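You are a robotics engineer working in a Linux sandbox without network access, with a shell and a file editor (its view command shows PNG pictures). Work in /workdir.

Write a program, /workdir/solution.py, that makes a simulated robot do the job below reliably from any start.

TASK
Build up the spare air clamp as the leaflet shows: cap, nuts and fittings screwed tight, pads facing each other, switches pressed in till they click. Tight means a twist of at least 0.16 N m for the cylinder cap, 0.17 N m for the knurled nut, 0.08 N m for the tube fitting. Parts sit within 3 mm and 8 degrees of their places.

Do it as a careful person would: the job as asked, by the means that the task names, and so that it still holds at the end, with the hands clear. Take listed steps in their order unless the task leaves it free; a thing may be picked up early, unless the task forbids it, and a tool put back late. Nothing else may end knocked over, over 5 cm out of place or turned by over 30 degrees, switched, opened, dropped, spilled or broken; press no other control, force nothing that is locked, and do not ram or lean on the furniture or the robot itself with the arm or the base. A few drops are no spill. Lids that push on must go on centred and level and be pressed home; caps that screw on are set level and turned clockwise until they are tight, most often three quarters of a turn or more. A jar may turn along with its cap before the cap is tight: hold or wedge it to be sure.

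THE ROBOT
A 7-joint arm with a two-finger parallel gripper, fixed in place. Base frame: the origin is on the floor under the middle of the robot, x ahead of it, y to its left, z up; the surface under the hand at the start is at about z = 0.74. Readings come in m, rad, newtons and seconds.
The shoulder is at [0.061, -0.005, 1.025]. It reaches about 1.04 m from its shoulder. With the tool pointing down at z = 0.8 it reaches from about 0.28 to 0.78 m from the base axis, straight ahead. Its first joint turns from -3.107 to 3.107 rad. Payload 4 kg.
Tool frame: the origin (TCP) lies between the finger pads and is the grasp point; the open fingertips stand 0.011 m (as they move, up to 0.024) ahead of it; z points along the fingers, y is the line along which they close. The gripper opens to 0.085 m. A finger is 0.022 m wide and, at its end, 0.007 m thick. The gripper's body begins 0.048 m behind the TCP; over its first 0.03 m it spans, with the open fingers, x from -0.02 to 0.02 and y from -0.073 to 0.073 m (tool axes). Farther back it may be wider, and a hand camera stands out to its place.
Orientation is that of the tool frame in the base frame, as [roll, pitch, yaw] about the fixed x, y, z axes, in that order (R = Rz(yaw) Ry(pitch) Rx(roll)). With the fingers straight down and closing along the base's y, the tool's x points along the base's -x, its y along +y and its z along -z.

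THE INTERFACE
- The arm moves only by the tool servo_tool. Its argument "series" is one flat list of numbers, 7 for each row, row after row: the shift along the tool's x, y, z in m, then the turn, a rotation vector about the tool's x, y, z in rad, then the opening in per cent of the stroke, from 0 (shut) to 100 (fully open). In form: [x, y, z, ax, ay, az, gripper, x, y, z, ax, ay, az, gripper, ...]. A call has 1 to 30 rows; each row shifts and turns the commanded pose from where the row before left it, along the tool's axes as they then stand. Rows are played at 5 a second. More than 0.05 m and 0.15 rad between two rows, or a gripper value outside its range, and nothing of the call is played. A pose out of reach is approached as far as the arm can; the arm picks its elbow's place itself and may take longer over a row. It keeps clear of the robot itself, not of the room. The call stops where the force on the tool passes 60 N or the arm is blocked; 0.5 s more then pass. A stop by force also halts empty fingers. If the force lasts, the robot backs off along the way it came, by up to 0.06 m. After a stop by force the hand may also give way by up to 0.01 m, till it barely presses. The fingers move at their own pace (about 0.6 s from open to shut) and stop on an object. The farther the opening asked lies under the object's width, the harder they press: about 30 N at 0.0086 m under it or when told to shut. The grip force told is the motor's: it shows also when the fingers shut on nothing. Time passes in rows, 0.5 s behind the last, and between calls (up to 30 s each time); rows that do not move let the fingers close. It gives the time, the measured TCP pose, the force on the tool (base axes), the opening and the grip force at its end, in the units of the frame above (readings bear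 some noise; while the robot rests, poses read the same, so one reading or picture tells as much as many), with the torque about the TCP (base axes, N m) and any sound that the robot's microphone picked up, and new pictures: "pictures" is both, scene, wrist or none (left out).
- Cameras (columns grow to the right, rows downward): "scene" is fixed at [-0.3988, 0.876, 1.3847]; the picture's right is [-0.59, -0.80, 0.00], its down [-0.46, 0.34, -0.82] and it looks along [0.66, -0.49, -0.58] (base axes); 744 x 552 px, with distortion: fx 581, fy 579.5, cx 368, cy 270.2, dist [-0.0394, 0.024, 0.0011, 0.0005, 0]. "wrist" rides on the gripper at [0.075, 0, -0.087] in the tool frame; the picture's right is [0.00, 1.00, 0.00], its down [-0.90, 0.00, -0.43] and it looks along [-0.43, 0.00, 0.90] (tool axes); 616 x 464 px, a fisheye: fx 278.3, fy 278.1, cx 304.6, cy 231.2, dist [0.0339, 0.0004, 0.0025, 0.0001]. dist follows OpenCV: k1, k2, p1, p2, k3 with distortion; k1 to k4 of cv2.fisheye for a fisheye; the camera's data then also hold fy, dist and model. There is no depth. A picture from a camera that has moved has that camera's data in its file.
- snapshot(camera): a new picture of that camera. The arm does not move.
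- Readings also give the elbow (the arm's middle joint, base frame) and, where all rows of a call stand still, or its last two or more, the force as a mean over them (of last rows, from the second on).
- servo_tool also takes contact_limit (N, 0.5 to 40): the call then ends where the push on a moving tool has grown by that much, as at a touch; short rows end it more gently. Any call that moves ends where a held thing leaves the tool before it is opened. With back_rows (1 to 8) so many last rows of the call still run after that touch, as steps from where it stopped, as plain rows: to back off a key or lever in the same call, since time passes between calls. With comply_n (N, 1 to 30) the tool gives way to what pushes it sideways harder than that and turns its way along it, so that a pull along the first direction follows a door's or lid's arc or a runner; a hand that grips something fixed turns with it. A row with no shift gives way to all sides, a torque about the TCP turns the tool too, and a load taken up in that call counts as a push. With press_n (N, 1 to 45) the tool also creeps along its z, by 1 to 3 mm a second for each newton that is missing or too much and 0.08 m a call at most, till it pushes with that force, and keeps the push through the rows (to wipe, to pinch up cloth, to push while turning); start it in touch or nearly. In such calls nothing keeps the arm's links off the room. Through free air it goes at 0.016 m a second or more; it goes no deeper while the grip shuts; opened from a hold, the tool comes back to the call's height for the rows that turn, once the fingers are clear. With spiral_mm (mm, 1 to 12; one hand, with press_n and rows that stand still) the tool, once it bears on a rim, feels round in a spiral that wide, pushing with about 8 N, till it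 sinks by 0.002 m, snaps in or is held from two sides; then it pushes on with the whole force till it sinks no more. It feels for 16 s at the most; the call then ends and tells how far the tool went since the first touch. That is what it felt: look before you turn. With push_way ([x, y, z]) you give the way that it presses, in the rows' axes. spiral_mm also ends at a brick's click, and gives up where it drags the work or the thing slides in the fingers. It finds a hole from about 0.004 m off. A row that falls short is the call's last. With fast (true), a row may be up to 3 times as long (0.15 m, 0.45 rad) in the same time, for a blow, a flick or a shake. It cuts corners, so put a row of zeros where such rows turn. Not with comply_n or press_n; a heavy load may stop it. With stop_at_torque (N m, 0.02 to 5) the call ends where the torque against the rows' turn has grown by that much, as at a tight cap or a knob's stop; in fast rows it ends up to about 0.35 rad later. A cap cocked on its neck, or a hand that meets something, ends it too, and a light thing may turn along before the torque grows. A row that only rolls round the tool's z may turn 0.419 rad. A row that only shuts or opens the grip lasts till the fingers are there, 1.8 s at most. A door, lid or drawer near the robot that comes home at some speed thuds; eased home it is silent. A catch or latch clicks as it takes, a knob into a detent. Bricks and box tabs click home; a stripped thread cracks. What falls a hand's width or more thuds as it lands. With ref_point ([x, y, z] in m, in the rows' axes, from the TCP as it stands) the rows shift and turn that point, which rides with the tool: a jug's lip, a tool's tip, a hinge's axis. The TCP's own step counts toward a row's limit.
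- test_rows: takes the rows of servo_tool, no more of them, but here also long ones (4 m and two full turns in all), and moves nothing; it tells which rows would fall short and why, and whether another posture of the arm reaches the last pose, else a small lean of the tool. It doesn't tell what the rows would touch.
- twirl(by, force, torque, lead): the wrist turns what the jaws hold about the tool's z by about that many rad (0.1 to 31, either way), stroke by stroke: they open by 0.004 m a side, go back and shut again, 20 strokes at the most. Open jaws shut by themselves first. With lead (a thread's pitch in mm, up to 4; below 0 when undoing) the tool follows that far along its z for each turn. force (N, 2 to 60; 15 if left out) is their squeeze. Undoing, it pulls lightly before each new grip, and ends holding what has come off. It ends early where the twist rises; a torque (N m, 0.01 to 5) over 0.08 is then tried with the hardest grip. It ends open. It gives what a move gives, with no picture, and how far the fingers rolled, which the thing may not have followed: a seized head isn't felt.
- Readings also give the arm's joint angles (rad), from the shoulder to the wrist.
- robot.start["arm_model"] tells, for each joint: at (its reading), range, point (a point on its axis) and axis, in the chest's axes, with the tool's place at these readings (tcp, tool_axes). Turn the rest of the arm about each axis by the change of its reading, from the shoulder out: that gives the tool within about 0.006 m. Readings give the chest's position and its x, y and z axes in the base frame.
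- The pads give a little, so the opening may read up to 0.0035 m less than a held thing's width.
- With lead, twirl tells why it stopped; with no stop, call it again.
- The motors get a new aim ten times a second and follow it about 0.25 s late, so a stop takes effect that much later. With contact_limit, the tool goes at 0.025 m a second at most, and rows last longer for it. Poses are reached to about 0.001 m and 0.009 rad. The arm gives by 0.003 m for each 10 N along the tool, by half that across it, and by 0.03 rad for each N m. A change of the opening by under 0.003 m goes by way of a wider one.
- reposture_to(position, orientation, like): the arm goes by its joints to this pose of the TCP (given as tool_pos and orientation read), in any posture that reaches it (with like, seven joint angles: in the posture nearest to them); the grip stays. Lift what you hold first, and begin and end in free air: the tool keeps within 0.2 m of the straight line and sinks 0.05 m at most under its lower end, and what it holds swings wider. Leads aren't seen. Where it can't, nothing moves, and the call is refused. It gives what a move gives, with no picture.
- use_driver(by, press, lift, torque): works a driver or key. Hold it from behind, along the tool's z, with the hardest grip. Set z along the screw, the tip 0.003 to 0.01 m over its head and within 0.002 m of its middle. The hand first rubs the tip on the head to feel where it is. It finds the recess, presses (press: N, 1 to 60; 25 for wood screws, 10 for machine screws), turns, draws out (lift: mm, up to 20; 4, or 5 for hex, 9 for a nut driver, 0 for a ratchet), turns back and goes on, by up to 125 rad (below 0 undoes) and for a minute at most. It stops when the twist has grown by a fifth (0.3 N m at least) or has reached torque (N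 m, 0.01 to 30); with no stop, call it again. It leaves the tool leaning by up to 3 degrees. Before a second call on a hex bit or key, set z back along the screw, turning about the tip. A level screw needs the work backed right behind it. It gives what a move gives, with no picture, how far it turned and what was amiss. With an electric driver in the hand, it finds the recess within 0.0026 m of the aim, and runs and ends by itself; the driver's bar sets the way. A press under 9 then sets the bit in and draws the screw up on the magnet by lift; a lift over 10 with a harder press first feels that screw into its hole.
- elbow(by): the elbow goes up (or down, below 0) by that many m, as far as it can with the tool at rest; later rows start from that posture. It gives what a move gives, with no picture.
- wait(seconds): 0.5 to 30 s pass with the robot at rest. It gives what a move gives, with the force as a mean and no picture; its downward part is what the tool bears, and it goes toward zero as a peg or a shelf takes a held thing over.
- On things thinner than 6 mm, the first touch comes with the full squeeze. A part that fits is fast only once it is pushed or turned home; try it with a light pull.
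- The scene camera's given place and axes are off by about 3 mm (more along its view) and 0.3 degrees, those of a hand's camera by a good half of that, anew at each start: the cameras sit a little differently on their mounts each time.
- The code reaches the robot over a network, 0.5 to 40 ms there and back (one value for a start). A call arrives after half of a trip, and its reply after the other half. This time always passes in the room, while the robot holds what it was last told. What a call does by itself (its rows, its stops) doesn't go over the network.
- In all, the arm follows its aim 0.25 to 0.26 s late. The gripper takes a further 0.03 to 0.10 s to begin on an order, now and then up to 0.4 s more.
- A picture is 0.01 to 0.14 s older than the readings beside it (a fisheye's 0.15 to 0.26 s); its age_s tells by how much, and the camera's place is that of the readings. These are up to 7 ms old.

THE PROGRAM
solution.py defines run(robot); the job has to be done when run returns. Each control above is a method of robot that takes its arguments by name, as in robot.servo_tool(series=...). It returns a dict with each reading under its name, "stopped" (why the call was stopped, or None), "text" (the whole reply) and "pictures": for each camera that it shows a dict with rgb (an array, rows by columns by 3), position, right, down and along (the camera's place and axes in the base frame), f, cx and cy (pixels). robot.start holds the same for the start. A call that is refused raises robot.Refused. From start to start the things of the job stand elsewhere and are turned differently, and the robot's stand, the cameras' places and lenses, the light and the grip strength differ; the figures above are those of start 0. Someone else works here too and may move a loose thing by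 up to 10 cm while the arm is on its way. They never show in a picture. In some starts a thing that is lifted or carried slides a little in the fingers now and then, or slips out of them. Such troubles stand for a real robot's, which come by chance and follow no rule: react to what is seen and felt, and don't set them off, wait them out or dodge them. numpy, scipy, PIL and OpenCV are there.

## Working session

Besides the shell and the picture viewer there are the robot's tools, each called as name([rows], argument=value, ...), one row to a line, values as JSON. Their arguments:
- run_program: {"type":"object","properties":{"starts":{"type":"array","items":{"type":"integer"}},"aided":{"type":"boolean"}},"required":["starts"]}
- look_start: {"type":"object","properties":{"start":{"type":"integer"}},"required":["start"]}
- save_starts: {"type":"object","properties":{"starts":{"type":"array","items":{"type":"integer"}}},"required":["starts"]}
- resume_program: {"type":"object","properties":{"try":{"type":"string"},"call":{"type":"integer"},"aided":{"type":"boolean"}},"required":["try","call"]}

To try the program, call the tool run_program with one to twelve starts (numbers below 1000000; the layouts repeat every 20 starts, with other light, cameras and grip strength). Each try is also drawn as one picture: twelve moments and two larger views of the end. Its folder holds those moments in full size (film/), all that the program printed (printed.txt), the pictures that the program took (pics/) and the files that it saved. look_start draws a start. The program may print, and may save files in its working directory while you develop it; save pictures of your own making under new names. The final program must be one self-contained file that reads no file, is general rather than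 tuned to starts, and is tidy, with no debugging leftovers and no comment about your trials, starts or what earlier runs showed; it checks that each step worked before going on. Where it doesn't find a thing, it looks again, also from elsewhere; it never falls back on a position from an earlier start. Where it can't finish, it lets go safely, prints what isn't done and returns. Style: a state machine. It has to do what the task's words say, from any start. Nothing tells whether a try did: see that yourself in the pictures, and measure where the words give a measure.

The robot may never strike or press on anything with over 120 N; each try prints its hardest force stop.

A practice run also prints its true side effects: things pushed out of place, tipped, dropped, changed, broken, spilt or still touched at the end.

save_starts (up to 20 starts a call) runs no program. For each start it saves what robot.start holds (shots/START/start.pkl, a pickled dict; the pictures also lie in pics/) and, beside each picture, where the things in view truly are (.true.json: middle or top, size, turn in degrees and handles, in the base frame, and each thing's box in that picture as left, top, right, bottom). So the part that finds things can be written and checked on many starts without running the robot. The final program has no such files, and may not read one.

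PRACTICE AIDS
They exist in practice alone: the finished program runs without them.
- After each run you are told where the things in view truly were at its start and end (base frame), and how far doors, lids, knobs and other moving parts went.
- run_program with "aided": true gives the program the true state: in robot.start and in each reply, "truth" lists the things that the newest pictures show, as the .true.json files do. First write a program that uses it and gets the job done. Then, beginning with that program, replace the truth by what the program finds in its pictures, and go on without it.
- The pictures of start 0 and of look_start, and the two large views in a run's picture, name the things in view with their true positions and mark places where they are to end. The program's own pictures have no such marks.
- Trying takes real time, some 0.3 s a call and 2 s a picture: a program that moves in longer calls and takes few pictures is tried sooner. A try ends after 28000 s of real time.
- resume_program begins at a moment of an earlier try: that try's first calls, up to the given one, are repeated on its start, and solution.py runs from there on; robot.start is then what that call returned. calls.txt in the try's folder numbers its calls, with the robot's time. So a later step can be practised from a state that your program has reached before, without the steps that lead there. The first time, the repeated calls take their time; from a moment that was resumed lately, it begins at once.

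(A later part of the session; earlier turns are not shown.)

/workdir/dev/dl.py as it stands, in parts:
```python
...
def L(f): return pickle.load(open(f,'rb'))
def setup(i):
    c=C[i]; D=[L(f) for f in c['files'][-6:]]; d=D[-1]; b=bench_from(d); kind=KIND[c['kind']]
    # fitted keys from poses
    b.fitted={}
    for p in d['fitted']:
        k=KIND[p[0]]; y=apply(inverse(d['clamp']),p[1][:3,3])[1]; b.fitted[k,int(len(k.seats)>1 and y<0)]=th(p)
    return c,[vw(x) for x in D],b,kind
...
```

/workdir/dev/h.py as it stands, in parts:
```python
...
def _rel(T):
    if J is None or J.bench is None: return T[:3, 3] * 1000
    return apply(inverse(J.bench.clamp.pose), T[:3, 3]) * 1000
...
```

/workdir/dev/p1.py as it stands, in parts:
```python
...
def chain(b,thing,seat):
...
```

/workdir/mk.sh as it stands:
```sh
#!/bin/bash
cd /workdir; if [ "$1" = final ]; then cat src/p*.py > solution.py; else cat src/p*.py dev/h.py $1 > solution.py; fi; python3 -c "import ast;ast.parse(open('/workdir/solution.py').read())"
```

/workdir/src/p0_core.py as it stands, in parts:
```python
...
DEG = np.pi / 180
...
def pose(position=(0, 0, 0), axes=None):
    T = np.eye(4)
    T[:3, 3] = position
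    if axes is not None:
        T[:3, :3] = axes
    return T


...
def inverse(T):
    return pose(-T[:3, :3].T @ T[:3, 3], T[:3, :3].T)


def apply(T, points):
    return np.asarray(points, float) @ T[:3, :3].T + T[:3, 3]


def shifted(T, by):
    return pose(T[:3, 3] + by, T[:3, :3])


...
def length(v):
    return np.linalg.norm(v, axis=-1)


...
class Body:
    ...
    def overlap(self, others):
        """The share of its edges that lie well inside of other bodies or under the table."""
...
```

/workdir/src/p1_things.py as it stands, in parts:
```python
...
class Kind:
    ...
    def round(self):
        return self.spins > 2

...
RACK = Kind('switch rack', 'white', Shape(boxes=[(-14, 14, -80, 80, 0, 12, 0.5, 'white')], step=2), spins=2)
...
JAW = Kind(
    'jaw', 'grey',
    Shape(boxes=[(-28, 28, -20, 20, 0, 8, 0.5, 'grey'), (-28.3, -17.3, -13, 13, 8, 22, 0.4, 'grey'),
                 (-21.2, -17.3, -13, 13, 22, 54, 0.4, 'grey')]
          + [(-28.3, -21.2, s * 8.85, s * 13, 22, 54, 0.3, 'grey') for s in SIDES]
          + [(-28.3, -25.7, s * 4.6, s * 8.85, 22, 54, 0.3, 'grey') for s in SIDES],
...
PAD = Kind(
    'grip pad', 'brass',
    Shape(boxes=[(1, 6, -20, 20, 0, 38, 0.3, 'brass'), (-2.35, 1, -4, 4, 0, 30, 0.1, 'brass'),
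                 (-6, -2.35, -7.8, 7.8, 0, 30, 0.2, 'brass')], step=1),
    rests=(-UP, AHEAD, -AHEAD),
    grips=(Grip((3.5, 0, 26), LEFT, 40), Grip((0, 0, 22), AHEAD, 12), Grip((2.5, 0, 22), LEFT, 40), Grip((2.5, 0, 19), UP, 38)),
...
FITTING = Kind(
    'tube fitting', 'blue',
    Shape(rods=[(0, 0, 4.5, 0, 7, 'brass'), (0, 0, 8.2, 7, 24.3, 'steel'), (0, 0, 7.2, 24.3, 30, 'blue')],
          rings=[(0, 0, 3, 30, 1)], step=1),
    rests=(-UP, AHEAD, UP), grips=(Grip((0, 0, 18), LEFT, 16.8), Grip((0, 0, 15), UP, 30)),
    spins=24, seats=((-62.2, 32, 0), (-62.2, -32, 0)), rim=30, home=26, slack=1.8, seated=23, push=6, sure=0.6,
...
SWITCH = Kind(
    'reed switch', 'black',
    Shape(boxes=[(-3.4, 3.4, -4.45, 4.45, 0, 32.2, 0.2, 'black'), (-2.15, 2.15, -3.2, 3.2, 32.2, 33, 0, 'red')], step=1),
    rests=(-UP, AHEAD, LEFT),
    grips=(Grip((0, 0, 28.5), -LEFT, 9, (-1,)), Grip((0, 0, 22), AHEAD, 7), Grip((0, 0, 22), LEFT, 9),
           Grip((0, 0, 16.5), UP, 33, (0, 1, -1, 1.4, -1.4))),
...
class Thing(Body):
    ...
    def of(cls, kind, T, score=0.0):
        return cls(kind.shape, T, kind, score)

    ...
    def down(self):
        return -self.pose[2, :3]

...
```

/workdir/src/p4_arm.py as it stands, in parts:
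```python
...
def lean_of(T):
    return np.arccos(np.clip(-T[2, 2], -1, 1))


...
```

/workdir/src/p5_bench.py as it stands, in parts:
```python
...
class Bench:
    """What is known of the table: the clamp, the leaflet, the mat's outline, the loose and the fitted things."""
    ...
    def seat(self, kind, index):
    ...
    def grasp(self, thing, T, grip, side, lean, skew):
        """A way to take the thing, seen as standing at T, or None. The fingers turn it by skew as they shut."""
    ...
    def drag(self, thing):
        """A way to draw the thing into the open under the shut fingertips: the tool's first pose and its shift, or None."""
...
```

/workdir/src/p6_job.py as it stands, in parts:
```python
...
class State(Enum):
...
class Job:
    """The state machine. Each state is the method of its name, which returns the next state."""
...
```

```bash
cd /workdir; cat dev/t13.py; cat dev/h.py; cat dev/e9.py; cat dev/p1.py; cat dev/d5.py; cat dev/env.py | head -60
```

```text
only=1
exec(open('/workdir/dev/t7.py').read())
def bench_of(n):
    C, G = cal[n]; b = Bench(Thing.of(CLAMP, C)); b.leaflet = Body(LEAFLET, L[n])
    b.mat = apply(C, [(-0.235,-0.37,0),(0.4,-0.37,0),(0.4,0.325,0),(-0.235,0.325,0)])[:, :2]
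    b.loose = true_things(n) + [Thing.of(RACK, C @ flat(-0.16,-0.07,0))]
    return b
def rel(b, T): return f"({(apply(inverse(b.clamp.pose), T[:3,3])*1000).round()} h{wrap(tilt_and_heading(T)[1]-yaw_of(b.clamp.pose))/DEG:.0f} l{np.arctan2(-T[2,0], -T[2,2])/DEG:.0f})"
if __name__ != 'lib' and len(sys.argv) > 1:
  for n in eval(sys.argv[1]):
    b = bench_of(n); t0 = time.time(); out = []
    T = lookout(b.clamp.middle * (1,1,0) + UP*TABLE, yaw_of(b.clamp.pose) + np.pi, 0.22)
    for kind in PARTS:
      for i in range(len(kind.seats)):
        seat = b.seat(kind, i)
        if kind.thread and len(sys.argv) > 2: out.append(f'{kind.name} h{wrap(yaw_of(seat.pose)-yaw_of(b.clamp.pose))/DEG:.0f} arc {seat.arc/DEG:.0f}')
        while True:
            t = time.time(); g = b.choose([x for x in b.loose if x.kind is kind], seat)
            if g is None: out.append(f'NO PLAN {kind.name}'); break
            H = raised(g.tool, HOVER)
            if b.route(T, posture(T)[3], H, g.opening) is None: out.append(f'NO ROUTE to {kind.name}')
            b.loose.remove(g.thing); load = Thing.of(kind, g.hold)
            if g.cost > 1.2 or g.goal: out.append(f'{kind.name} c{g.cost:.1f} {rel(b, g.tool)} {time.time()-t:.0f}s' + (f' -> {rel(b, g.goal.pose @ inverse(g.hold))}' if g.goal else ''))
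            T = shifted(g.goal.pose @ inverse(g.hold), UP*HOVER) if g.goal else raised(seat.at(kind.rim) @ inverse(g.hold), (122 - kind.rim) * MM)
            if b.route(H, posture(H)[3], T, g.grip.width, load) is None: out.append(f'NO ROUTE with {kind.name}')
            if g.goal: b.loose.append(g.goal)
            else: break
        b.fitted[kind, i] = Thing.of(kind, seat.pose)
    print(n, round(time.time() - t0), 's', ' | '.join(out), flush=True)


# ================= dev harness =================
import pickle, time
np.set_printoptions(precision=1, suppress=True, linewidth=250)
J = None; NS = [0]
def _rel(T):
    if J is None or J.bench is None: return T[:3, 3] * 1000
    return apply(inverse(J.bench.clamp.pose), T[:3, 3]) * 1000
def _extra(r):
    known = ('t:', 'tool_pos', 'orientation', 'ft_', 'opening', 'finger_force', 'joint angles', 'elbow', 'chest', 'joints allow', 'truth', 'mean force')
    return ' | '.join(l for l in r['text'].split('\n') if l and not l.startswith(known)).replace("the force on the tool changed by as much as was asked; the commanded pose now lies on the row's line, as far along as the tool got", 'TOUCH')[:300]
_play = Arm.play
def play(self, steps, **k):
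    ok = _play(self, steps, **k); r = self.reply
    foot = f" foot{_rel(self.tool @ J.load.pose)}" if J and J.load else ''
    print(f"    t{r['t']:.0f} n{len(steps)} p{_rel(self.tool)}{foot} e{(self.tool - self.aim)[:3, 3] * 1000} F{r['ft_force']} Tz{r['ft_torque'][2]} o{r['opening'] * 1000:.1f}/{r['finger_force']} {_extra(r)}")
    return ok
Arm.play = play
_look = Arm.look
def look(self, camera='wrist'):
    snap = self.robot.snapshot; got = []
    class R:
        def __getattr__(s, n): return getattr(robot, n)
        def snapshot(s, **k): got.append(snap(**k)); return got[-1]
    robot = self.robot; self.robot = R()
    try: v = _look(self, camera)
    finally: self.robot = robot
    d = dict(got[0]['pictures'][camera]); b = J.bench
    pk = lambda t: t and (getattr(getattr(t, 'kind', None), 'name', None), t.pose)
    d.update(tool=self.tool, opening=self.opening, camera=self.camera, truth=got[0].get('truth'), state=J.now, todo=[(k.name, i) for k, i in J.todo[:1]], load=pk(J.load), t=self.reply['t'],
             clamp=b and b.clamp.pose, leaflet=b and b.leaflet and b.leaflet.pose, mat=b and b.mat, loose=b and [pk(t) for t in b.loose], fitted=b and [pk(t) for t in b.fitted.values()], seat=J.seat and J.seat.pose,
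             point=J.grasp and J.grasp.grip.point, target=J.grasp and pk(J.grasp.thing))
    TRUTH.append(got[0].get('truth')); pickle.dump(d, open(f'snap{NS[0]:03d}.pkl', 'wb')); print(f'    snap {NS[0]}'); NS[0] += 1
    return v
Arm.look = look
_ll = locate_load
def locate_load(view, tool, load, *a):
    r = _ll(view, tool, load, *a)
    print(f"  LOAD {load.kind.name} shift {(r.pose - load.pose)[0, 3] * 1000:.1f} score {r.score:.2f}")
    return r
_ls = Bench.on_seat
def on_seat(self, view, seat, *a):
    r = _ls(self, view, seat, *a); print(f"  SEAT {seat.kind.name} at" + (f"{_rel(r.pose)} yaw {wrap(yaw_of(r.pose) - yaw_of(J.seat.pose)) / DEG:.1f} score {r.score:.2f}" if r else ' NOT'))
    return r
Bench.on_seat = on_seat
_rf = Bench.refresh
def refresh(self, view, centre, target=None):
    r = _rf(self, view, centre, target)
    if target: print(f"  SEEN {target.kind.name} " + (f"moved{(r.middle - target.middle) * 1000} score {r.score:.2f}" if r else 'NOT'))
    return r
Bench.refresh = refresh
_step = Job.step
def step(self, state):
    global J; J = self; self.now = state.name; t = time.process_time()
    k = self.todo[0] if self.todo else None
    print(f"{state.name} {k and k[0].name} t{self.arm.reply['t']:.0f}")
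    n = _step(self, state)
    if state is State.SURVEY: print('  FOUND', self.bench.clamp.score, [(x.kind.name, _rel(pose(x.middle)).round().tolist(), round(x.score, 2)) for x in self.bench.loose])
    if n is State.PICK:
        g = self.grasp; L = lambda T: round(np.arctan2(-T[2, 0], -T[2, 2]) / DEG); x, _, z = apply(g.hold, g.grip.point)
        print(f"  GRASP{_rel(g.tool).round()} g{[k is g.grip for k in g.thing.kind.grips].index(True)} l{L(g.tool)} r{np.arcsin(g.tool[2, 1]) / DEG:.0f} d{min(11 - abs(x) * 1000, (fingertip(g.grip.width) - z) * 1000):.1f} open {g.opening * 1000:.0f} cost {g.cost:.1f} cpu {time.process_time() - t:.0f}"
              + (f" goal {_rel(pose(g.goal.middle)).round()} l{L(g.goal.pose @ inverse(g.hold))} t{np.arccos(np.clip(g.goal.pose[2, 2], -1, 1)) / DEG:.0f}" if g.goal else ''))
    open('progress.txt', 'a').write(f'{state.name} {k and k[0].name} {time.process_time():.0f}\n')
    return n
Job.step = step
_run = run
def run(robot):
    try: _run(robot)
    except Exception:
        import traceback; print(traceback.format_exc()); print('CRASH')
    print('\n' * 3000)
_id = Bench.identify
def identify_(self, views, kind, point, expected=None):
    t = time.process_time(); r = _id(self, views, kind, point, expected)
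    tr = [x for d in TRUTH[-4:] for x in d or [] if 'centre' in x and x['name'].split()[-1] == kind.name.split()[-1]]
    tr = min(tr, key=lambda x: length(np.array(x['centre']) - point), default=None)
    print(f"  IDENT {kind.name} n{len(views)} at{_rel(pose(point)).round()} exp {expected and round(expected.score, 2)} -> " + (f"{_rel(pose(r.middle)).round()} tilt {np.arccos(np.clip(r.pose[2, 2], -1, 1)) / DEG:.1f} score {r.score:.2f}" if r else 'NONE')
          + (f" | true err{((r.middle if r else point) - tr['centre']) * 1000} tilt {tr.get('tilt')}" if tr else '') + f" cpu {time.process_time() - t:.0f}")
    return r
Bench.identify = identify_
TRUTH = []


# ---- practice: let most parts go once, late in the lift or early on the way; skip what is not got back
_rng = np.random.default_rng(); _dropped = {}; _travel, _rise = Job.travel, Job.rise
def _when(self):
    key = self.todo[0] if self.todo else None
    if key not in _dropped: _dropped[key] = _rng.choice(['none', 'lift', 'carry'], p=P_DROP)
    return key, _dropped[key]
def _drop(self, path, k):
    key = self.todo[0]; _dropped[key] = 'done'; arm = self.arm
    print(f'  DROP {key[0].name} at', _rel(path[k] @ self.load.pose))
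    arm.play([(T, 0 if i < k else self.grasp.grip.width + 5 * MM) for i, T in enumerate(path[:k + 3])]); arm.grip(0); self.require()
def travel(self, goal, width=None):
    if self.load and self.now == 'ALIGN' and _when(self)[1] == 'carry':
        arm = self.arm; path = self.bench.route(arm.aim, arm.roll, goal, arm.opening, self.load)
        return _drop(self, path, int(_rng.uniform(0.05, 0.6) * len(path)))
    _travel(self, goal, width)
def rise(self, by=HOVER):
    if self.load and self.now == 'PICK' and _when(self)[1] == 'lift':
        first = raised(self.arm.aim, 30 * MM); path = between(self.arm.aim, first, 8 * MM) + between(first, raised(self.arm.aim, by), 20 * MM)
        return _drop(self, path, int(_rng.integers(4, len(path))))
    return _rise(self, by)
Job.travel, Job.rise = travel, rise
_choose = Job.choose
def choose(self):
    if self.todo and (self.setbacks > 5 or self.states > 45):
        kind, i = self.todo.pop(0); print(f'skipped {kind.name}')
        if kind is JAW: self.todo = [k for k in self.todo if k not in ((NUT, i), (PAD, i))]
        self.setbacks = self.states = self.surveys = 0; self.seat_touched = False
    return _choose(self)
Job.choose = choose
P_DROP = (0.2, 0.2, 0.6)
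# planner coverage on the drop cases
exec(open('/workdir/dev/dl.py').read())
import os
def desc(b,g):
    L=lambda T: round(np.arctan2(-T[2,0],-T[2,2])/DEG)
    x,_,z=apply(g.hold,g.grip.point); gi=[k is g.grip for k in g.thing.kind.grips].index(True)
    return f"g{gi} l{L(g.tool)} r{np.arcsin(g.tool[2,1])/DEG:.0f} d{min(11-abs(x)*1000,(fingertip(g.grip.width)-z)*1000):.1f} c{g.cost:.1f}"+(f" >l{L(g.goal.pose@inverse(g.hold))} t{np.arccos(np.clip(g.goal.pose[2,2],-1,1))/DEG:.0f}" if g.goal else '')
def chain(b,thing,seat):
    out=[]; T=lookout(b.clamp.middle*(1,1,0)+UP*TABLE,yaw_of(b.clamp.pose)+np.pi,0.22)
    for _ in range(5):
        g=b.choose([thing],seat)
        if g is None: return out+['NO PLAN']
        out.append(desc(b,g)); H=raised(g.tool,HOVER)
        if b.route(T,posture(T)[3],H,g.opening) is None: out.append('NO ROUTE to')
        b.loose.remove(thing)
        if not g.goal: return out
        T=raised(g.goal.pose@inverse(g.hold),HOVER)
        if b.route(H,posture(H)[3],T,g.grip.width,Thing.of(thing.kind,g.hold)) is None: out.append('NO ROUTE with')
        thing=g.goal.settled; b.loose.append(thing)
    return out+['LOOP']
if sys.argv[1:2]==['cases']:
  for i in eval(sys.argv[2]):
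    if not os.path.exists(f'/workdir/dev/fit{i}.pkl'): continue
    c,views,b,kind=setup(i); thing=th(L(f'/workdir/dev/fit{i}.pkl'))
    b.loose=[x for x in b.loose if x.kind is RACK or (length(x.middle-thing.middle)>0.02 and x.overlap([b.clamp])<0.05)]+[thing]
    idx=int((kind,0) in b.fitted and len(kind.seats)>1); t=time.time()
    if kind is PAD and (JAW,idx) not in b.fitted: b.fitted[JAW,idx]=Thing.of(JAW,b.seat(JAW,idx).pose)
    o=chain(b,thing,b.seat(kind,idx)); print(i,kind.name[-7:],f"{c['t']['tilt']:.0f}",f'{time.time()-t:.0f}s',' | '.join(o),flush=True)
# cases from a run with EXAMINE: each IDENT line -> views, bench, truth
exec(open('/workdir/dev/a1.py').read())
import re
def L(f): return pickle.load(open(f,'rb'))
def idents(run):
    d=f'/workdir/runs/{run}/'; out=[]; survey=[]; close=[]; first=None; state=None
    for n,l in enumerate(x for x in open(d+'printed.txt') if x.strip()):
        if not l.startswith(' '):
            state=l.split()[0]
            if state=='SURVEY': survey=[]
            if state=='PICK': first=first or survey; survey=[]
            close=[]
        elif l.startswith('    snap'):
            (survey if state=='SURVEY' else close).append(d+f'snap{int(l.split()[1]):03d}.pkl')
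        elif l.startswith('  IDENT'):
            m=re.match(r'  IDENT (.*) n\d+ at\[(.*?)\] exp (\S+) -> (.*)',l)
            out.append(dict(line=n,kind=m[1],at=np.array(m[2].split(),float)/1000,exp=m[3],res=m[4],close=close,survey=survey,first=first)); close=[]
    return out
def case(c):
    d=L((c['close'] or c['survey'])[-1]); b=bench_from(d); kind=KIND[c['kind']]; b.fitted={}
    for p in d['fitted']:
        k=KIND[p[0]]; y=apply(inverse(d['clamp']),p[1][:3,3])[1]; b.fitted[k,int(len(k.seats)>1 and y<0)]=th(p)
    first=[View(o,o['tool']@d['camera']) for o in map(L,c['first'])]
    tr=[t for f in c['survey']+c['close'] for t in L(f)['truth'] or [] if NAMES.get(t['name']) is kind and 'centre' in t]
    tr={tuple(np.round(t['centre'],3)):t for t in tr}
    return b,kind,apply(d['clamp'],c['at']),[vw(L(f)) for f in c['close']],[vw(L(f)).against(first) for f in c['survey']],list(tr.values())
import glob, json, pickle, time, sys
exec('\n'.join(open(f).read() for f in sorted(glob.glob('/workdir/src/p*.py'))))
sys.path.insert(0, '/workdir/dev')
from util import load, tile, virt
np.set_printoptions(precision=2, suppress=True, linewidth=200)
NAMES = {'brass piston': PISTON, 'piston spring': SPRING, 'cylinder cap': CAP, 'clamp jaw': JAW, 'knurled nut': NUT, 'grip pad': PAD, 'tube fitting': FITTING, 'reed switch': SWITCH}
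def start(n): return pickle.load(open(f'/workdir/shots/{n}/start.pkl', 'rb'))
def truth(n):
    out = []
    for c in ('scene', 'wrist'):
        for t in json.load(open(f'/workdir/shots/{n}/pics/000_{c}.true.json'))['things']:
            if not any(t['name'] == o['name'] and t.get('centre') == o.get('centre') for o in out): out.append(t)
    return out
def overlay(view, bodies, centre=None, half=None, n=500, scale=1):
    im = np.clip(view.rgb[..., ::-1], 0, 255).astype(np.uint8).copy()
    if centre is None:
        im = cv2.resize(im, None, fx=scale, fy=scale, interpolation=cv2.INTER_CUBIC)
        pr = lambda P: (view.project(P) + 0.5) * scale - 0.5
    else:
        c = np.array(centre, float); z = unit(c - view.eye); x = view.place[:3, 0]; x = unit(x - z * (x @ z)); y = np.cross(z, x); D = length(c - view.eye)
        u, v = np.meshgrid(np.linspace(-half, half, n), np.linspace(-half, half, n))
        uv = view.project(c + u[..., None] * x + v[..., None] * y).astype(np.float32)
        im = cv2.remap(im, uv[..., 0], uv[..., 1], cv2.INTER_CUBIC)
        def pr(P):
            d = P - view.eye; return (np.stack([d @ x, d @ y], -1) * (D / (d @ z))[:, None] / half + 1) * (n - 1) / 2
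    for b in bodies:
        pts, _, tr = b.shape.outline(apply(inverse(b.pose), view.eye))
        for p in pr(apply(b.pose, pts[tr > 0])):
            if np.abs(p).max() < 5000: cv2.circle(im, (int(round(p[0])), int(round(p[1]))), 0, (255, 0, 255), -1)
    return im
def snaps(n):
    return load(f'01[78]_start{n}/') if False else [pickle.load(open(f, 'rb')) for f in sorted(glob.glob(f'/workdir/runs/01[78]_start{n}/snap*.pkl'))]
def tool_of(r): return pose(r['tool_pos'], Rotation.from_euler('xyz', r['orientation']).as_matrix())
def camera0(n): s = start(n); return inverse(tool_of(s)) @ place_of(s['pictures']['wrist'])
def view_of(d, camera=None): return View(d, place_of(d) if camera is None else d['tool'] @ camera, hand(d['tool'], d['opening']))
```

```bash
cd /workdir; (timeout 550 python3 dev/t13.py "range(0,10)" > /tmp/t13a.txt 2>&1 &) ; timeout 550 python3 dev/t13.py "range(10,20)" > /tmp/t13b.txt 2>&1; sleep 5; cat /tmp/t13a.txt /tmp/t13b.txt
```

```text
0 13 s jaw c1.5 ([ 77. 206.  57.] h-157 l-15) 3s -> ([ -26. -258.   57.] h-130 l-15)
1 8 s 
2 17 s knurled nut c0.5 ([-184. -235.   28.] h-173 l7) 4s -> ([  42. -200.   28.] h-170 l7) | grip pad c0.8 ([ 187. -210.   39.] h-126 l-15) 5s -> ([  39. -195.   39.] h100 l-15)
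3 13 s jaw c1.4 ([ 81. 234.  57.] h-122 l-15) 0s | grip pad c1.0 ([ 86. 135.  40.] h-131 l-7) 4s -> ([  38. -240.   40.] h-169 l-8)
4 7 s 
5 11 s 
6 10 s grip pad c3.2 ([ 57. 122.  44.] h-72 l3) 0s | tube fitting c2.5 ([ -84. -167.   23.] h-126 l-60) 2s -> ([-105. -238.   33.] h-171 l30)
7 14 s jaw c3.4 ([203. 205.  42.] h167 l-38) 2s -> ([-170.  127.   42.] h-37 l-38) | tube fitting c2.4 ([  57. -150.   23.] h-80 l-60) 5s -> ([  54. -197.   33.] h-170 l30)
8 7 s 
9 7 s 
10 11 s jaw c0.7 ([103. 285.  57.] h-148 l-15) 3s -> ([-167.  182.   57.] h-173 l-15)
11 9 s 
12 13 s piston c0.7 ([ 58. 220.  57.] h-144 l-15) 5s -> ([-160.   75.   57.] h-91 l-15)
13 12 s tube fitting c2.4 ([ -31. -160.   23.] h-90 l-60) 4s -> ([ -25. -199.   33.] h-176 l30)
14 7 s jaw c1.2 ([ 30. 242.  55.] h97 l25) 0s
15 9 s 
16 9 s 
17 23 s cylinder cap c1.6 ([166. 273.  26.] h-179 l-30) 2s -> ([-155.  154.   26.] h-48 l-30) | tube fitting c0.8 ([93. 47. 26.] h-178 l-0) 11s -> ([   2. -202.   26.] h133 l-0) | tube fitting c3.5 ([   7. -207.   27.] h133 l38) 2s -> ([  -1. -219.   25.] h-92 l-52)
18 8 s 
19 8 s 
```

```bash
cd /workdir; cat dev/dl.py; cat dev/e10.py; cat dev/a1.py | head -40; cat sum3.sh sum.sh sum2.sh
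```

```text
exec(open('dev/a1.py').read())
C=pickle.load(open('dev/cases.pkl','rb'))
def L(f): return pickle.load(open(f,'rb'))
def setup(i):
    c=C[i]; D=[L(f) for f in c['files'][-6:]]; d=D[-1]; b=bench_from(d); kind=KIND[c['kind']]
    # fitted keys from poses
    b.fitted={}
    for p in d['fitted']:
        k=KIND[p[0]]; y=apply(inverse(d['clamp']),p[1][:3,3])[1]; b.fitted[k,int(len(k.seats)>1 and y<0)]=th(p)
    return c,[vw(x) for x in D],b,kind
def prep(i):
    c,views,b,kind=setup(i); p=np.array(c['t']['centre'])
    first=[L(f) for f in c['firstfiles']]; cam=L(c['files'][-1])['camera']
    for v in views:
        o=min(first,key=lambda d:length((d['tool']@cam)[:3,3]-v.eye))
        if length((o['tool']@cam)[:3,3]-v.eye)<0.006: v.before=View(o,o['tool']@cam)
    b.loose=[x for x in b.loose if length(x.middle-p)>0.015 or x.kind is not kind]
    return c,views,b,kind,p


# ---- practice: how the arm follows strongly leaning poses in free air
def model(T):
    wrist = T[:3, 3] - HAND * T[:3, 2] - SHOULDER
    span, radius = length(wrist), length(wrist[:2])
    cosine = (span ** 2 + FOREARM ** 2 - UPPER_ARM ** 2) / (2 * span * FOREARM)
    slope = np.arctan2(wrist[2], radius) - np.arccos(np.clip(cosine, -1, 1))
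    forearm = np.array([*(np.cos(slope) * wrist[:2] / radius), np.sin(slope)])
    hinge = unit(np.cross(forearm, T[:3, 2])); side = unit(np.cross(UP, wrist))
    return np.arctan2(np.cross(side, hinge) @ forearm, side @ hinge), *posture(T)[2:], span, radius
def run(robot):
    np.set_printoptions(precision=2, suppress=True, linewidth=250)
    Arm.play = _play
    arm = Arm(robot); arm.unfold(); rng = np.random.default_rng(int(abs(arm.aim[0, 3]) * 1e4)); log = []
    for n in range(40):
        while True:
            az = rng.uniform(-0.3, 0.3) + azimuth(arm.aim[:3, 3]) * 0.5 + 0.3; r = rng.uniform(0.36, 0.52)
            lean = rng.choice([0, -60, -50, 30, 45, -40]) * DEG
            B = pose(SHOULDER * (1, 1, 0) + turn(UP * az) @ (r, 0, TABLE + 0.15), facing(rng.uniform(-np.pi, np.pi), lean))
            if reachable(B): break
        path = between(arm.aim, B, 40 * MM, arm.roll); t0 = arm.reply['t']; ok = True
        print(f'MOVE {n} lean {lean / DEG:.0f} rows {len(path)} model', np.array(model(B)))
        for i in range(0, len(path), 4):
            t = arm.reply['t']; ok = arm.follow(path[i:i + 4]); r = arm.reply
            print(f"   dt{r['t'] - t:.1f} q{np.array(r['joint angles'])} m{np.array(model(arm.aim))} el{np.array(r['elbow'])} {_extra(r)[:150]}")
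            log.append((n, arm.aim, arm.tool, r['joint angles'], r['elbow'], r['t'] - t, r['text']))
            if not ok: break
    pickle.dump(log, open('log.pkl', 'wb')); print('\n' * 3000)
exec(open('/workdir/dev/env.py').read())
KIND = {k.name: k for k in (*PARTS, RACK)}
def runsnaps(run): return [(f, pickle.load(open(f, 'rb'))) for f in sorted(glob.glob(f'/workdir/runs/{run}snap*.pkl' if run[-1] == '/' else f'/workdir/runs/{run}*/snap*.pkl'))]
def th(p): return p and Thing.of(KIND[p[0]], p[1])
def vw(d): return View(d, d['tool'] @ d['camera'], hand(d['tool'], d['opening']))
def bench_from(d):
    b = Bench(Thing.of(CLAMP, d['clamp'])); b.leaflet = d['leaflet'] is not None and Body(LEAFLET, d['leaflet']) or None; b.mat = d['mat']
    b.loose = [th(p) for p in d['loose']]; keys = [(k, i) for k in PARTS for i in range(len(k.seats))]; b.fitted = {k: th(p) for k, p in zip(keys, d['fitted'])}
    return b
def truth_near(d, kind, p):
    c = [t for t in d['truth'] or [] if NAMES.get(t['name']) is kind and 'centre' in t]
    return min(c, key=lambda t: length(np.array(t['centre']) - p), default=None)
def tag(f): return f.split('/')[-2][:3] + '.' + f.split('/')[-2].split('start')[1] + '.' + f[-6:-4]
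#!/bin/bash
# recovery summary
for d in /workdir/runs/${1%/}$([[ $1 == */ ]] || echo "*"); do echo "== $(basename $d)"; grep -v '^$' $d/printed.txt | python3 -c "
import sys,re
last=None
for n,l in enumerate(sys.stdin):
    l=re.sub(r' +',' ',l.rstrip()).replace('[ ','[').replace('. ',' ').replace('.]',']')
    if l.startswith(' DROP'): print('\n'+str(n),l.split(' at')[0],end='')
    elif l.startswith(' IDENT'): print(' {'+re.sub(r'IDENT .* at','',l).strip().replace('tilt ','t').replace('score ','s').replace(' | true err',' e').replace('exp ','x')+'}',end='')
    elif l.startswith(' GRASP') and ('goal' in l): print(' G('+re.sub(r'GRASP\[.*?\] ','',l).strip().replace('open ','o').replace('cost ','c').replace('goal ','>')+')',end='')
    elif l.startswith(' SEAT'): print(' OK' if 'NOT' not in l else ' NOTSEAT',end='')
    elif l.startswith(('INSPECT','GIVE')): print(' '+l.split()[0],end='')
    elif not l.startswith(' ') and not l.split()[0].isupper() and 'left the fingers' not in l: print(' <<'+l[:70]+'>>',end='')
    elif 'left the fingers' in l and 'DROP' not in last: print(' <<'+l[:9]+' LOST>>',end='')
    if not l.startswith(' t'): last=l
print()
"; done
#!/bin/bash
# compact summary of a run: ./sum.sh 020_start19
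for d in /workdir/runs/${1%/}$([[ $1 == */ ]] || echo "*"); do echo "== $(basename $d)"; grep -v '^$' $d/printed.txt | python3 -c "
import sys,re
line=''; 
for l in sys.stdin:
    l=l.rstrip()
    if l.startswith('CHOOSE'): print(line); line=l[7:]+':'
    elif l.startswith('  LOAD'): line+=' L'+re.sub(r' +',' ',l.split('shift')[1]).replace('pitch ','p').replace('score ','s')
    elif l.startswith('  SEAT'): line+=' S'+re.sub(r' +',' ',l.split(' at')[1]).replace('yaw ','y').replace('score ','s')
    elif l.startswith('  SEEN'): line+=' V'+(re.sub(r' +',' ',l.split('moved')[1]).replace('score ','s') if 'moved' in l else 'NOT')
    elif l.startswith('INSERT'): n=0
    elif l.startswith(('SURVEY','SET_DOWN','RECOVER','GIVE','INSPECT')): line+=' '+l.split()[0]
    elif not l.startswith(' ') and not l.split()[0].isupper(): line+=' <<'+l+'>>'
    elif 'heard' in l: line+=' '+l[l.index('heard'):][:40]
print(line)
"; done
#!/bin/bash
# only the parts with incidents
for d in /workdir/runs/${1}*; do b=$(basename $d); /workdir/sum.sh "${b}/" 2>/dev/null | sed "1s/.*/== $b/" | grep '==\|<<\|NOT\|CRASH' | sed 's/ V\[[^]]*\] s[0-9.]*/ V/g; s/ L [-0-9.]* s[0-9.]*/ L/g; s/ S\[[^]]*\] y[-0-9.]* s[0-9.]*/ S/g; s/RECOVER /R /g; s/SURVEY/SV/g; s/ is missing or out of reach; looking again./ missing/g' | cut -c1-${2:-260}; done
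```

```bash
cd /workdir; cat > dev/t19.py <<'EOF'
sys_argv=None
exec(open('/workdir/dev/p1.py').read())
for i in (12,88,14):
    c,views,b,kind=setup(i); thing=th(L(f'/workdir/dev/fit{i}.pkl'))
    b.loose=[x for x in b.loose if x.kind is RACK or (length(x.middle-thing.middle)>0.02 and x.overlap([b.clamp])<0.05)]+[thing]
    t=time.time(); w=b.drag(thing)
    print(i,kind.name,(apply(inverse(b.clamp.pose),thing.middle)*1000).round(),thing.down.round(2), w and ((apply(inverse(b.clamp.pose),w[0][:3,3])*1000).round(), round(lean_of(w[0])/DEG), (b.clamp.pose[:3,:3].T@w[1]*1000).round()), round(time.time()-t))
    idx=int((kind,0) in b.fitted and len(kind.seats)>1); t=time.time()
    if kind is PAD and (JAW,idx) not in b.fitted: b.fitted[JAW,idx]=Thing.of(JAW,b.seat(JAW,idx).pose)
    if w:
        b.loose.remove(thing); thing=Thing.of(kind,shifted(thing.pose,w[1])); b.loose.append(thing)
        print('   ',chain(b,thing,b.seat(kind,idx)), round(time.time()-t),flush=True)
EOF
timeout 560 python3 dev/t19.py
```

```text
12 reed switch [-106.  -96.    4.] [ 0.98 -0.19  0.1 ] (array([-90., -91.,  34.]), 0, array([  0., -35.,   0.])) 0
    ['NO PLAN'] 1
88 reed switch [67.  7.  3.] [ 1. -0. -0.] (array([72.,  8., 31.]), 0, array([ 25., -25.,   0.])) 1
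    ['g3 l0 r0 d1.9 c1.6 >l0 t90', 'g2 l30 r0 d0.8 c5.1 >l-60 t0', 'g0 l0 r0 d4.5 c0.7'] 4
14 spring [-98.  40.   7.] [-0. -0. -1.] (array([-102.,   31.,   39.]), 0, array([-13., -32.,   0.])) 1
    ['g0 l0 r0 d6.0 c0.6'] 1
```

```bash
cd /workdir; cat > dev/e11.py <<'EOF'


# ---- practice: only the last parts; each that has fallen over is dragged once
exec_todo = Job.__init__
def __init__(self, robot):
    exec_todo(self, robot); self.todo = [k for k in self.todo if k in ((FITTING, 0), (SWITCH, 0), (SWITCH, 1))]; self.dragged = set()
Job.__init__ = __init__
_choose2 = Job.choose
def choose2(self):
    n = _choose2(self)
    if n is State.PICK and not self.grasp.thing.upright and self.todo[0] not in self.dragged:
        self.dragged.add(self.todo[0]); self.doubtful = [self.grasp.thing]; return State.DRAG
    return n
Job.choose = choose2
_drag = Bench.drag
def drag_(self, thing):
    w = _drag(self, thing)
    print('  DRAGPLAN', _rel(pose(thing.middle)).round(), w and (_rel(w[0]).round(), round(lean_of(w[0]) / DEG), (self.clamp.pose[:3, :3].T @ w[1] * 1000).round()))
    return w
Bench.drag = drag_
P_DROP = (0.0, 0.3, 0.7)
EOF
cat dev/e9.py dev/e11.py > /tmp/e911.py; ./mk.sh /tmp/e911.py
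```

```text
(no output)
```

run_program(starts=[1,4,8,11], aided=true)

```text
start 1: the program ran to its end; ended at 1375 s after 646 calls; force stops 0; side effects: none; picture: runs/026_start1/film.png
truly, at the start (base frame, m): brass piston middle [0.408, 0.317, 0.765], turned 167.0 degrees; piston spring middle [0.257, 0.55, 0.747], turned 90.0 degrees; clamp jaw middle [0.156, 0.628, 0.767], turned -158.0 degrees; grip pad middle [0.571, 0.401, 0.759], turned -148.0 degrees; clamp jaw middle [0.21, 0.811, 0.767], turned -79.0 degrees; grip pad middle [0.53, 0.493, 0.759], turned 107.0 degrees; cylinder cap middle [0.144, 0.73, 0.747], turned -52.0 degrees; knurled nut middle [0.267, 0.709, 0.747], turned 107.0 degrees; tube fitting middle [0.414, 0.424, 0.755], turned 36.0 degrees; reed switch middle [0.334, 0.401, 0.759], turned -45.0 degrees; knurled nut middle [0.258, 0.656, 0.747], turned 136.0 degrees; tube fitting middle [0.466, 0.468, 0.755], turned -6.0 degrees; reed switch middle [0.363, 0.373, 0.759], turned -45.0 degrees; red lead middle [0.59, 0.203, 0.743]; grey lead middle [0.656, 0.137, 0.743]; red plug middle [0.681, 0.264, 0.746], turned -45.0 degrees
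truly, at the end (base frame, m): brass piston middle [0.407, 0.315, 0.765], turned 167.0 degrees; piston spring middle [0.257, 0.55, 0.747], turned 90.0 degrees; clamp jaw middle [0.156, 0.628, 0.767], turned -158.0 degrees; grip pad middle [0.568, 0.408, 0.759], turned -146.0 degrees; clamp jaw middle [0.21, 0.811, 0.767], turned -79.0 degrees; grip pad middle [0.53, 0.493, 0.759], turned 107.0 degrees; cylinder cap middle [0.144, 0.73, 0.747], turned -52.0 degrees; knurled nut middle [0.267, 0.709, 0.747], turned 107.0 degrees; tube fitting middle [0.524, 0.333, 0.749], turned 12.0 degrees; reed switch middle [0.425, 0.592, 0.783], turned -45.0 degrees; knurled nut middle [0.258, 0.656, 0.747], turned 136.0 degrees; tube fitting middle [0.317, 0.556, 0.778], turned 13.0 degrees; reed switch middle [0.398, 0.619, 0.783], turned -45.0 degrees; leaflet middle [0.538, 0.767, 0.873], turned -43.0 degrees; red plug middle [0.65, 0.295, 0.746], turned -45.0 degrees

start 4: the program ran to its end; ended at 801 s after 384 calls; force stops 0; side effects: none; picture: runs/026_start4/film.png
truly, at the start (base frame, m): brass piston middle [0.315, 0.363, 0.765], turned 175.0 degrees; piston spring middle [0.624, 0.331, 0.747], turned -3.0 degrees; clamp jaw middle [0.348, 0.505, 0.767], turned 24.0 degrees; grip pad middle [0.367, 0.342, 0.759], turned -45.0 degrees; clamp jaw middle [0.456, 0.572, 0.767], turned 31.0 degrees; grip pad middle [0.452, 0.161, 0.759], turned -105.0 degrees; cylinder cap middle [0.346, 0.624, 0.747], turned -161.0 degrees; knurled nut middle [0.636, 0.411, 0.747], turned 55.0 degrees; tube fitting middle [0.508, 0.235, 0.755], turned -165.0 degrees; reed switch middle [0.441, 0.224, 0.759], turned -45.0 degrees; knurled nut middle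 [0.704, 0.282, 0.747], turned -177.0 degrees; tube fitting middle [0.617, 0.099, 0.755], turned -151.0 degrees; reed switch middle [0.469, 0.196, 0.759], turned -45.0 degrees
truly, at the end (base frame, m): brass piston middle [0.315, 0.363, 0.765], turned 175.0 degrees; piston spring middle [0.624, 0.331, 0.747], turned -3.0 degrees; clamp jaw middle [0.348, 0.505, 0.767], turned 24.0 degrees; grip pad middle [0.367, 0.342, 0.759], turned -45.0 degrees; clamp jaw middle [0.456, 0.572, 0.767], turned 31.0 degrees; grip pad middle [0.452, 0.161, 0.759], turned -105.0 degrees; cylinder cap middle [0.346, 0.624, 0.747], turned -161.0 degrees; knurled nut middle [0.636, 0.411, 0.747], turned 55.0 degrees; tube fitting middle [0.424, 0.38, 0.778], turned -153.0 degrees; reed switch middle [0.504, 0.442, 0.783], turned 134.0 degrees; knurled nut middle [0.704, 0.282, 0.747], turned -177.0 degrees; tube fitting middle [0.505, 0.315, 0.757], turned -152.0 degrees; reed switch middle [0.531, 0.415, 0.783], turned 134.0 degrees; leaflet middle [0.651, 0.62, 0.873], turned -45.0 degrees; red plug middle [0.756, 0.118, 0.746], turned -45.0 degrees

start 8: the program ran to its end; ended at 1556 s after 665 calls; force stops 0; side effects: clamp switch on the floor; picture: runs/026_start8/film.png
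truly, at the start (base frame, m): brass piston middle [0.611, 0.458, 0.765], turned -55.0 degrees; piston spring middle [0.222, 0.353, 0.747], turned -52.0 degrees; clamp jaw middle [0.407, 0.508, 0.767], turned 1.0 degrees; grip pad middle [0.671, 0.048, 0.759], turned 53.0 degrees; clamp jaw middle [0.324, 0.445, 0.767], turned -16.0 degrees; grip pad middle [0.64, 0.374, 0.759], turned -130.0 degrees; cylinder cap middle [0.492, 0.673, 0.747], turned -123.0 degrees; knurled nut middle [0.404, 0.299, 0.747], turned -176.0 degrees; tube fitting middle [0.701, 0.271, 0.755], turned -8.0 degrees; reed switch middle [0.511, 0.153, 0.759], turned -45.0 degrees; knurled nut middle [0.528, 0.074, 0.747], turned 28.0 degrees; tube fitting middle [0.75, 0.321, 0.755], turned 140.0 degrees; reed switch middle [0.54, 0.125, 0.759], turned -45.0 degrees; contact bridge middle [0.139, 0.575, 0.755], turned -45.0 degrees; contact bridge middle [0.168, 0.603, 0.755], turned -45.0 degrees; contact bridge middle [0.196, 0.631, 0.755], turned -45.0 degrees
truly, at the end (base frame, m): brass piston middle [0.611, 0.458, 0.765], turned -55.0 degrees; piston spring middle [0.222, 0.353, 0.747], turned -52.0 degrees; clamp jaw middle [0.406, 0.509, 0.767], turned 1.0 degrees; grip pad middle [0.671, 0.048, 0.759], turned 53.0 degrees; clamp jaw middle [0.324, 0.445, 0.767], turned -16.0 degrees; grip pad middle [0.64, 0.374, 0.759], turned -130.0 degrees; cylinder cap middle [0.492, 0.673, 0.747], turned -123.0 degrees; knurled nut middle [0.404, 0.299, 0.747], turned -176.0 degrees; tube fitting middle [0.494, 0.309, 0.778], turned 18.0 degrees; knurled nut middle [0.528, 0.074, 0.747], turned 28.0 degrees; reed switch middle [0.575, 0.371, 0.783], turned 135.0 degrees; red lead middle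 [0.767, -0.044, 0.743]; grey lead middle [0.833, -0.111, 0.743]; red plug middle [0.827, 0.047, 0.746], turned -45.0 degrees; red plug middle [0.858, 0.016, 0.746], turned -45.0 degrees; grey plug middle [0.893, -0.019, 0.746], turned -45.0 degrees

start 11: the program ran to its end; ended at 878 s after 422 calls; force stops 0; side effects: none; picture: runs/026_start11/film.png
truly, at the start (base frame, m): brass piston middle [0.063, 0.419, 0.765], turned 136.0 degrees; piston spring middle [0.35, 0.357, 0.747], turned 178.0 degrees; clamp jaw middle [0.364, 0.534, 0.767], turned -137.0 degrees; grip pad middle [0.336, 0.18, 0.759], turned 33.0 degrees; clamp jaw middle [0.083, 0.665, 0.767], turned -169.0 degrees; grip pad middle [0.468, 0.406, 0.759], turned 132.0 degrees; cylinder cap middle [0.186, 0.715, 0.747], turned -146.0 degrees; knurled nut middle [0.425, 0.288, 0.747], turned 73.0 degrees; tube fitting middle [0.269, 0.618, 0.755], turned 170.0 degrees; reed switch middle [0.228, 0.295, 0.759], turned -45.0 degrees; knurled nut middle [0.304, 0.297, 0.747], turned -23.0 degrees; tube fitting middle [0.19, 0.57, 0.755], turned 25.0 degrees; reed switch middle [0.257, 0.267, 0.759], turned -45.0 degrees; leaflet middle [0.49, 0.616, 0.873], turned -43.0 degrees
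truly, at the end (base frame, m): brass piston middle [0.063, 0.419, 0.765], turned 136.0 degrees; piston spring middle [0.35, 0.357, 0.747], turned 178.0 degrees; clamp jaw middle [0.364, 0.534, 0.767], turned -137.0 degrees; grip pad middle [0.336, 0.18, 0.759], turned 33.0 degrees; clamp jaw middle [0.083, 0.665, 0.767], turned -169.0 degrees; grip pad middle [0.468, 0.406, 0.759], turned 132.0 degrees; cylinder cap middle [0.186, 0.715, 0.747], turned -146.0 degrees; knurled nut middle [0.425, 0.288, 0.747], turned 73.0 degrees; tube fitting middle [0.211, 0.45, 0.778], turned 173.0 degrees; reed switch middle [0.319, 0.486, 0.783], turned 136.0 degrees; knurled nut middle [0.304, 0.297, 0.747], turned -23.0 degrees; tube fitting middle [0.205, 0.592, 0.749], turned -30.0 degrees; reed switch middle [0.292, 0.513, 0.783], turned -45.0 degrees; leaflet middle [0.49, 0.616, 0.873], turned -43.0 degrees; red plug middle [0.544, 0.189, 0.746], turned -45.0 degrees
```

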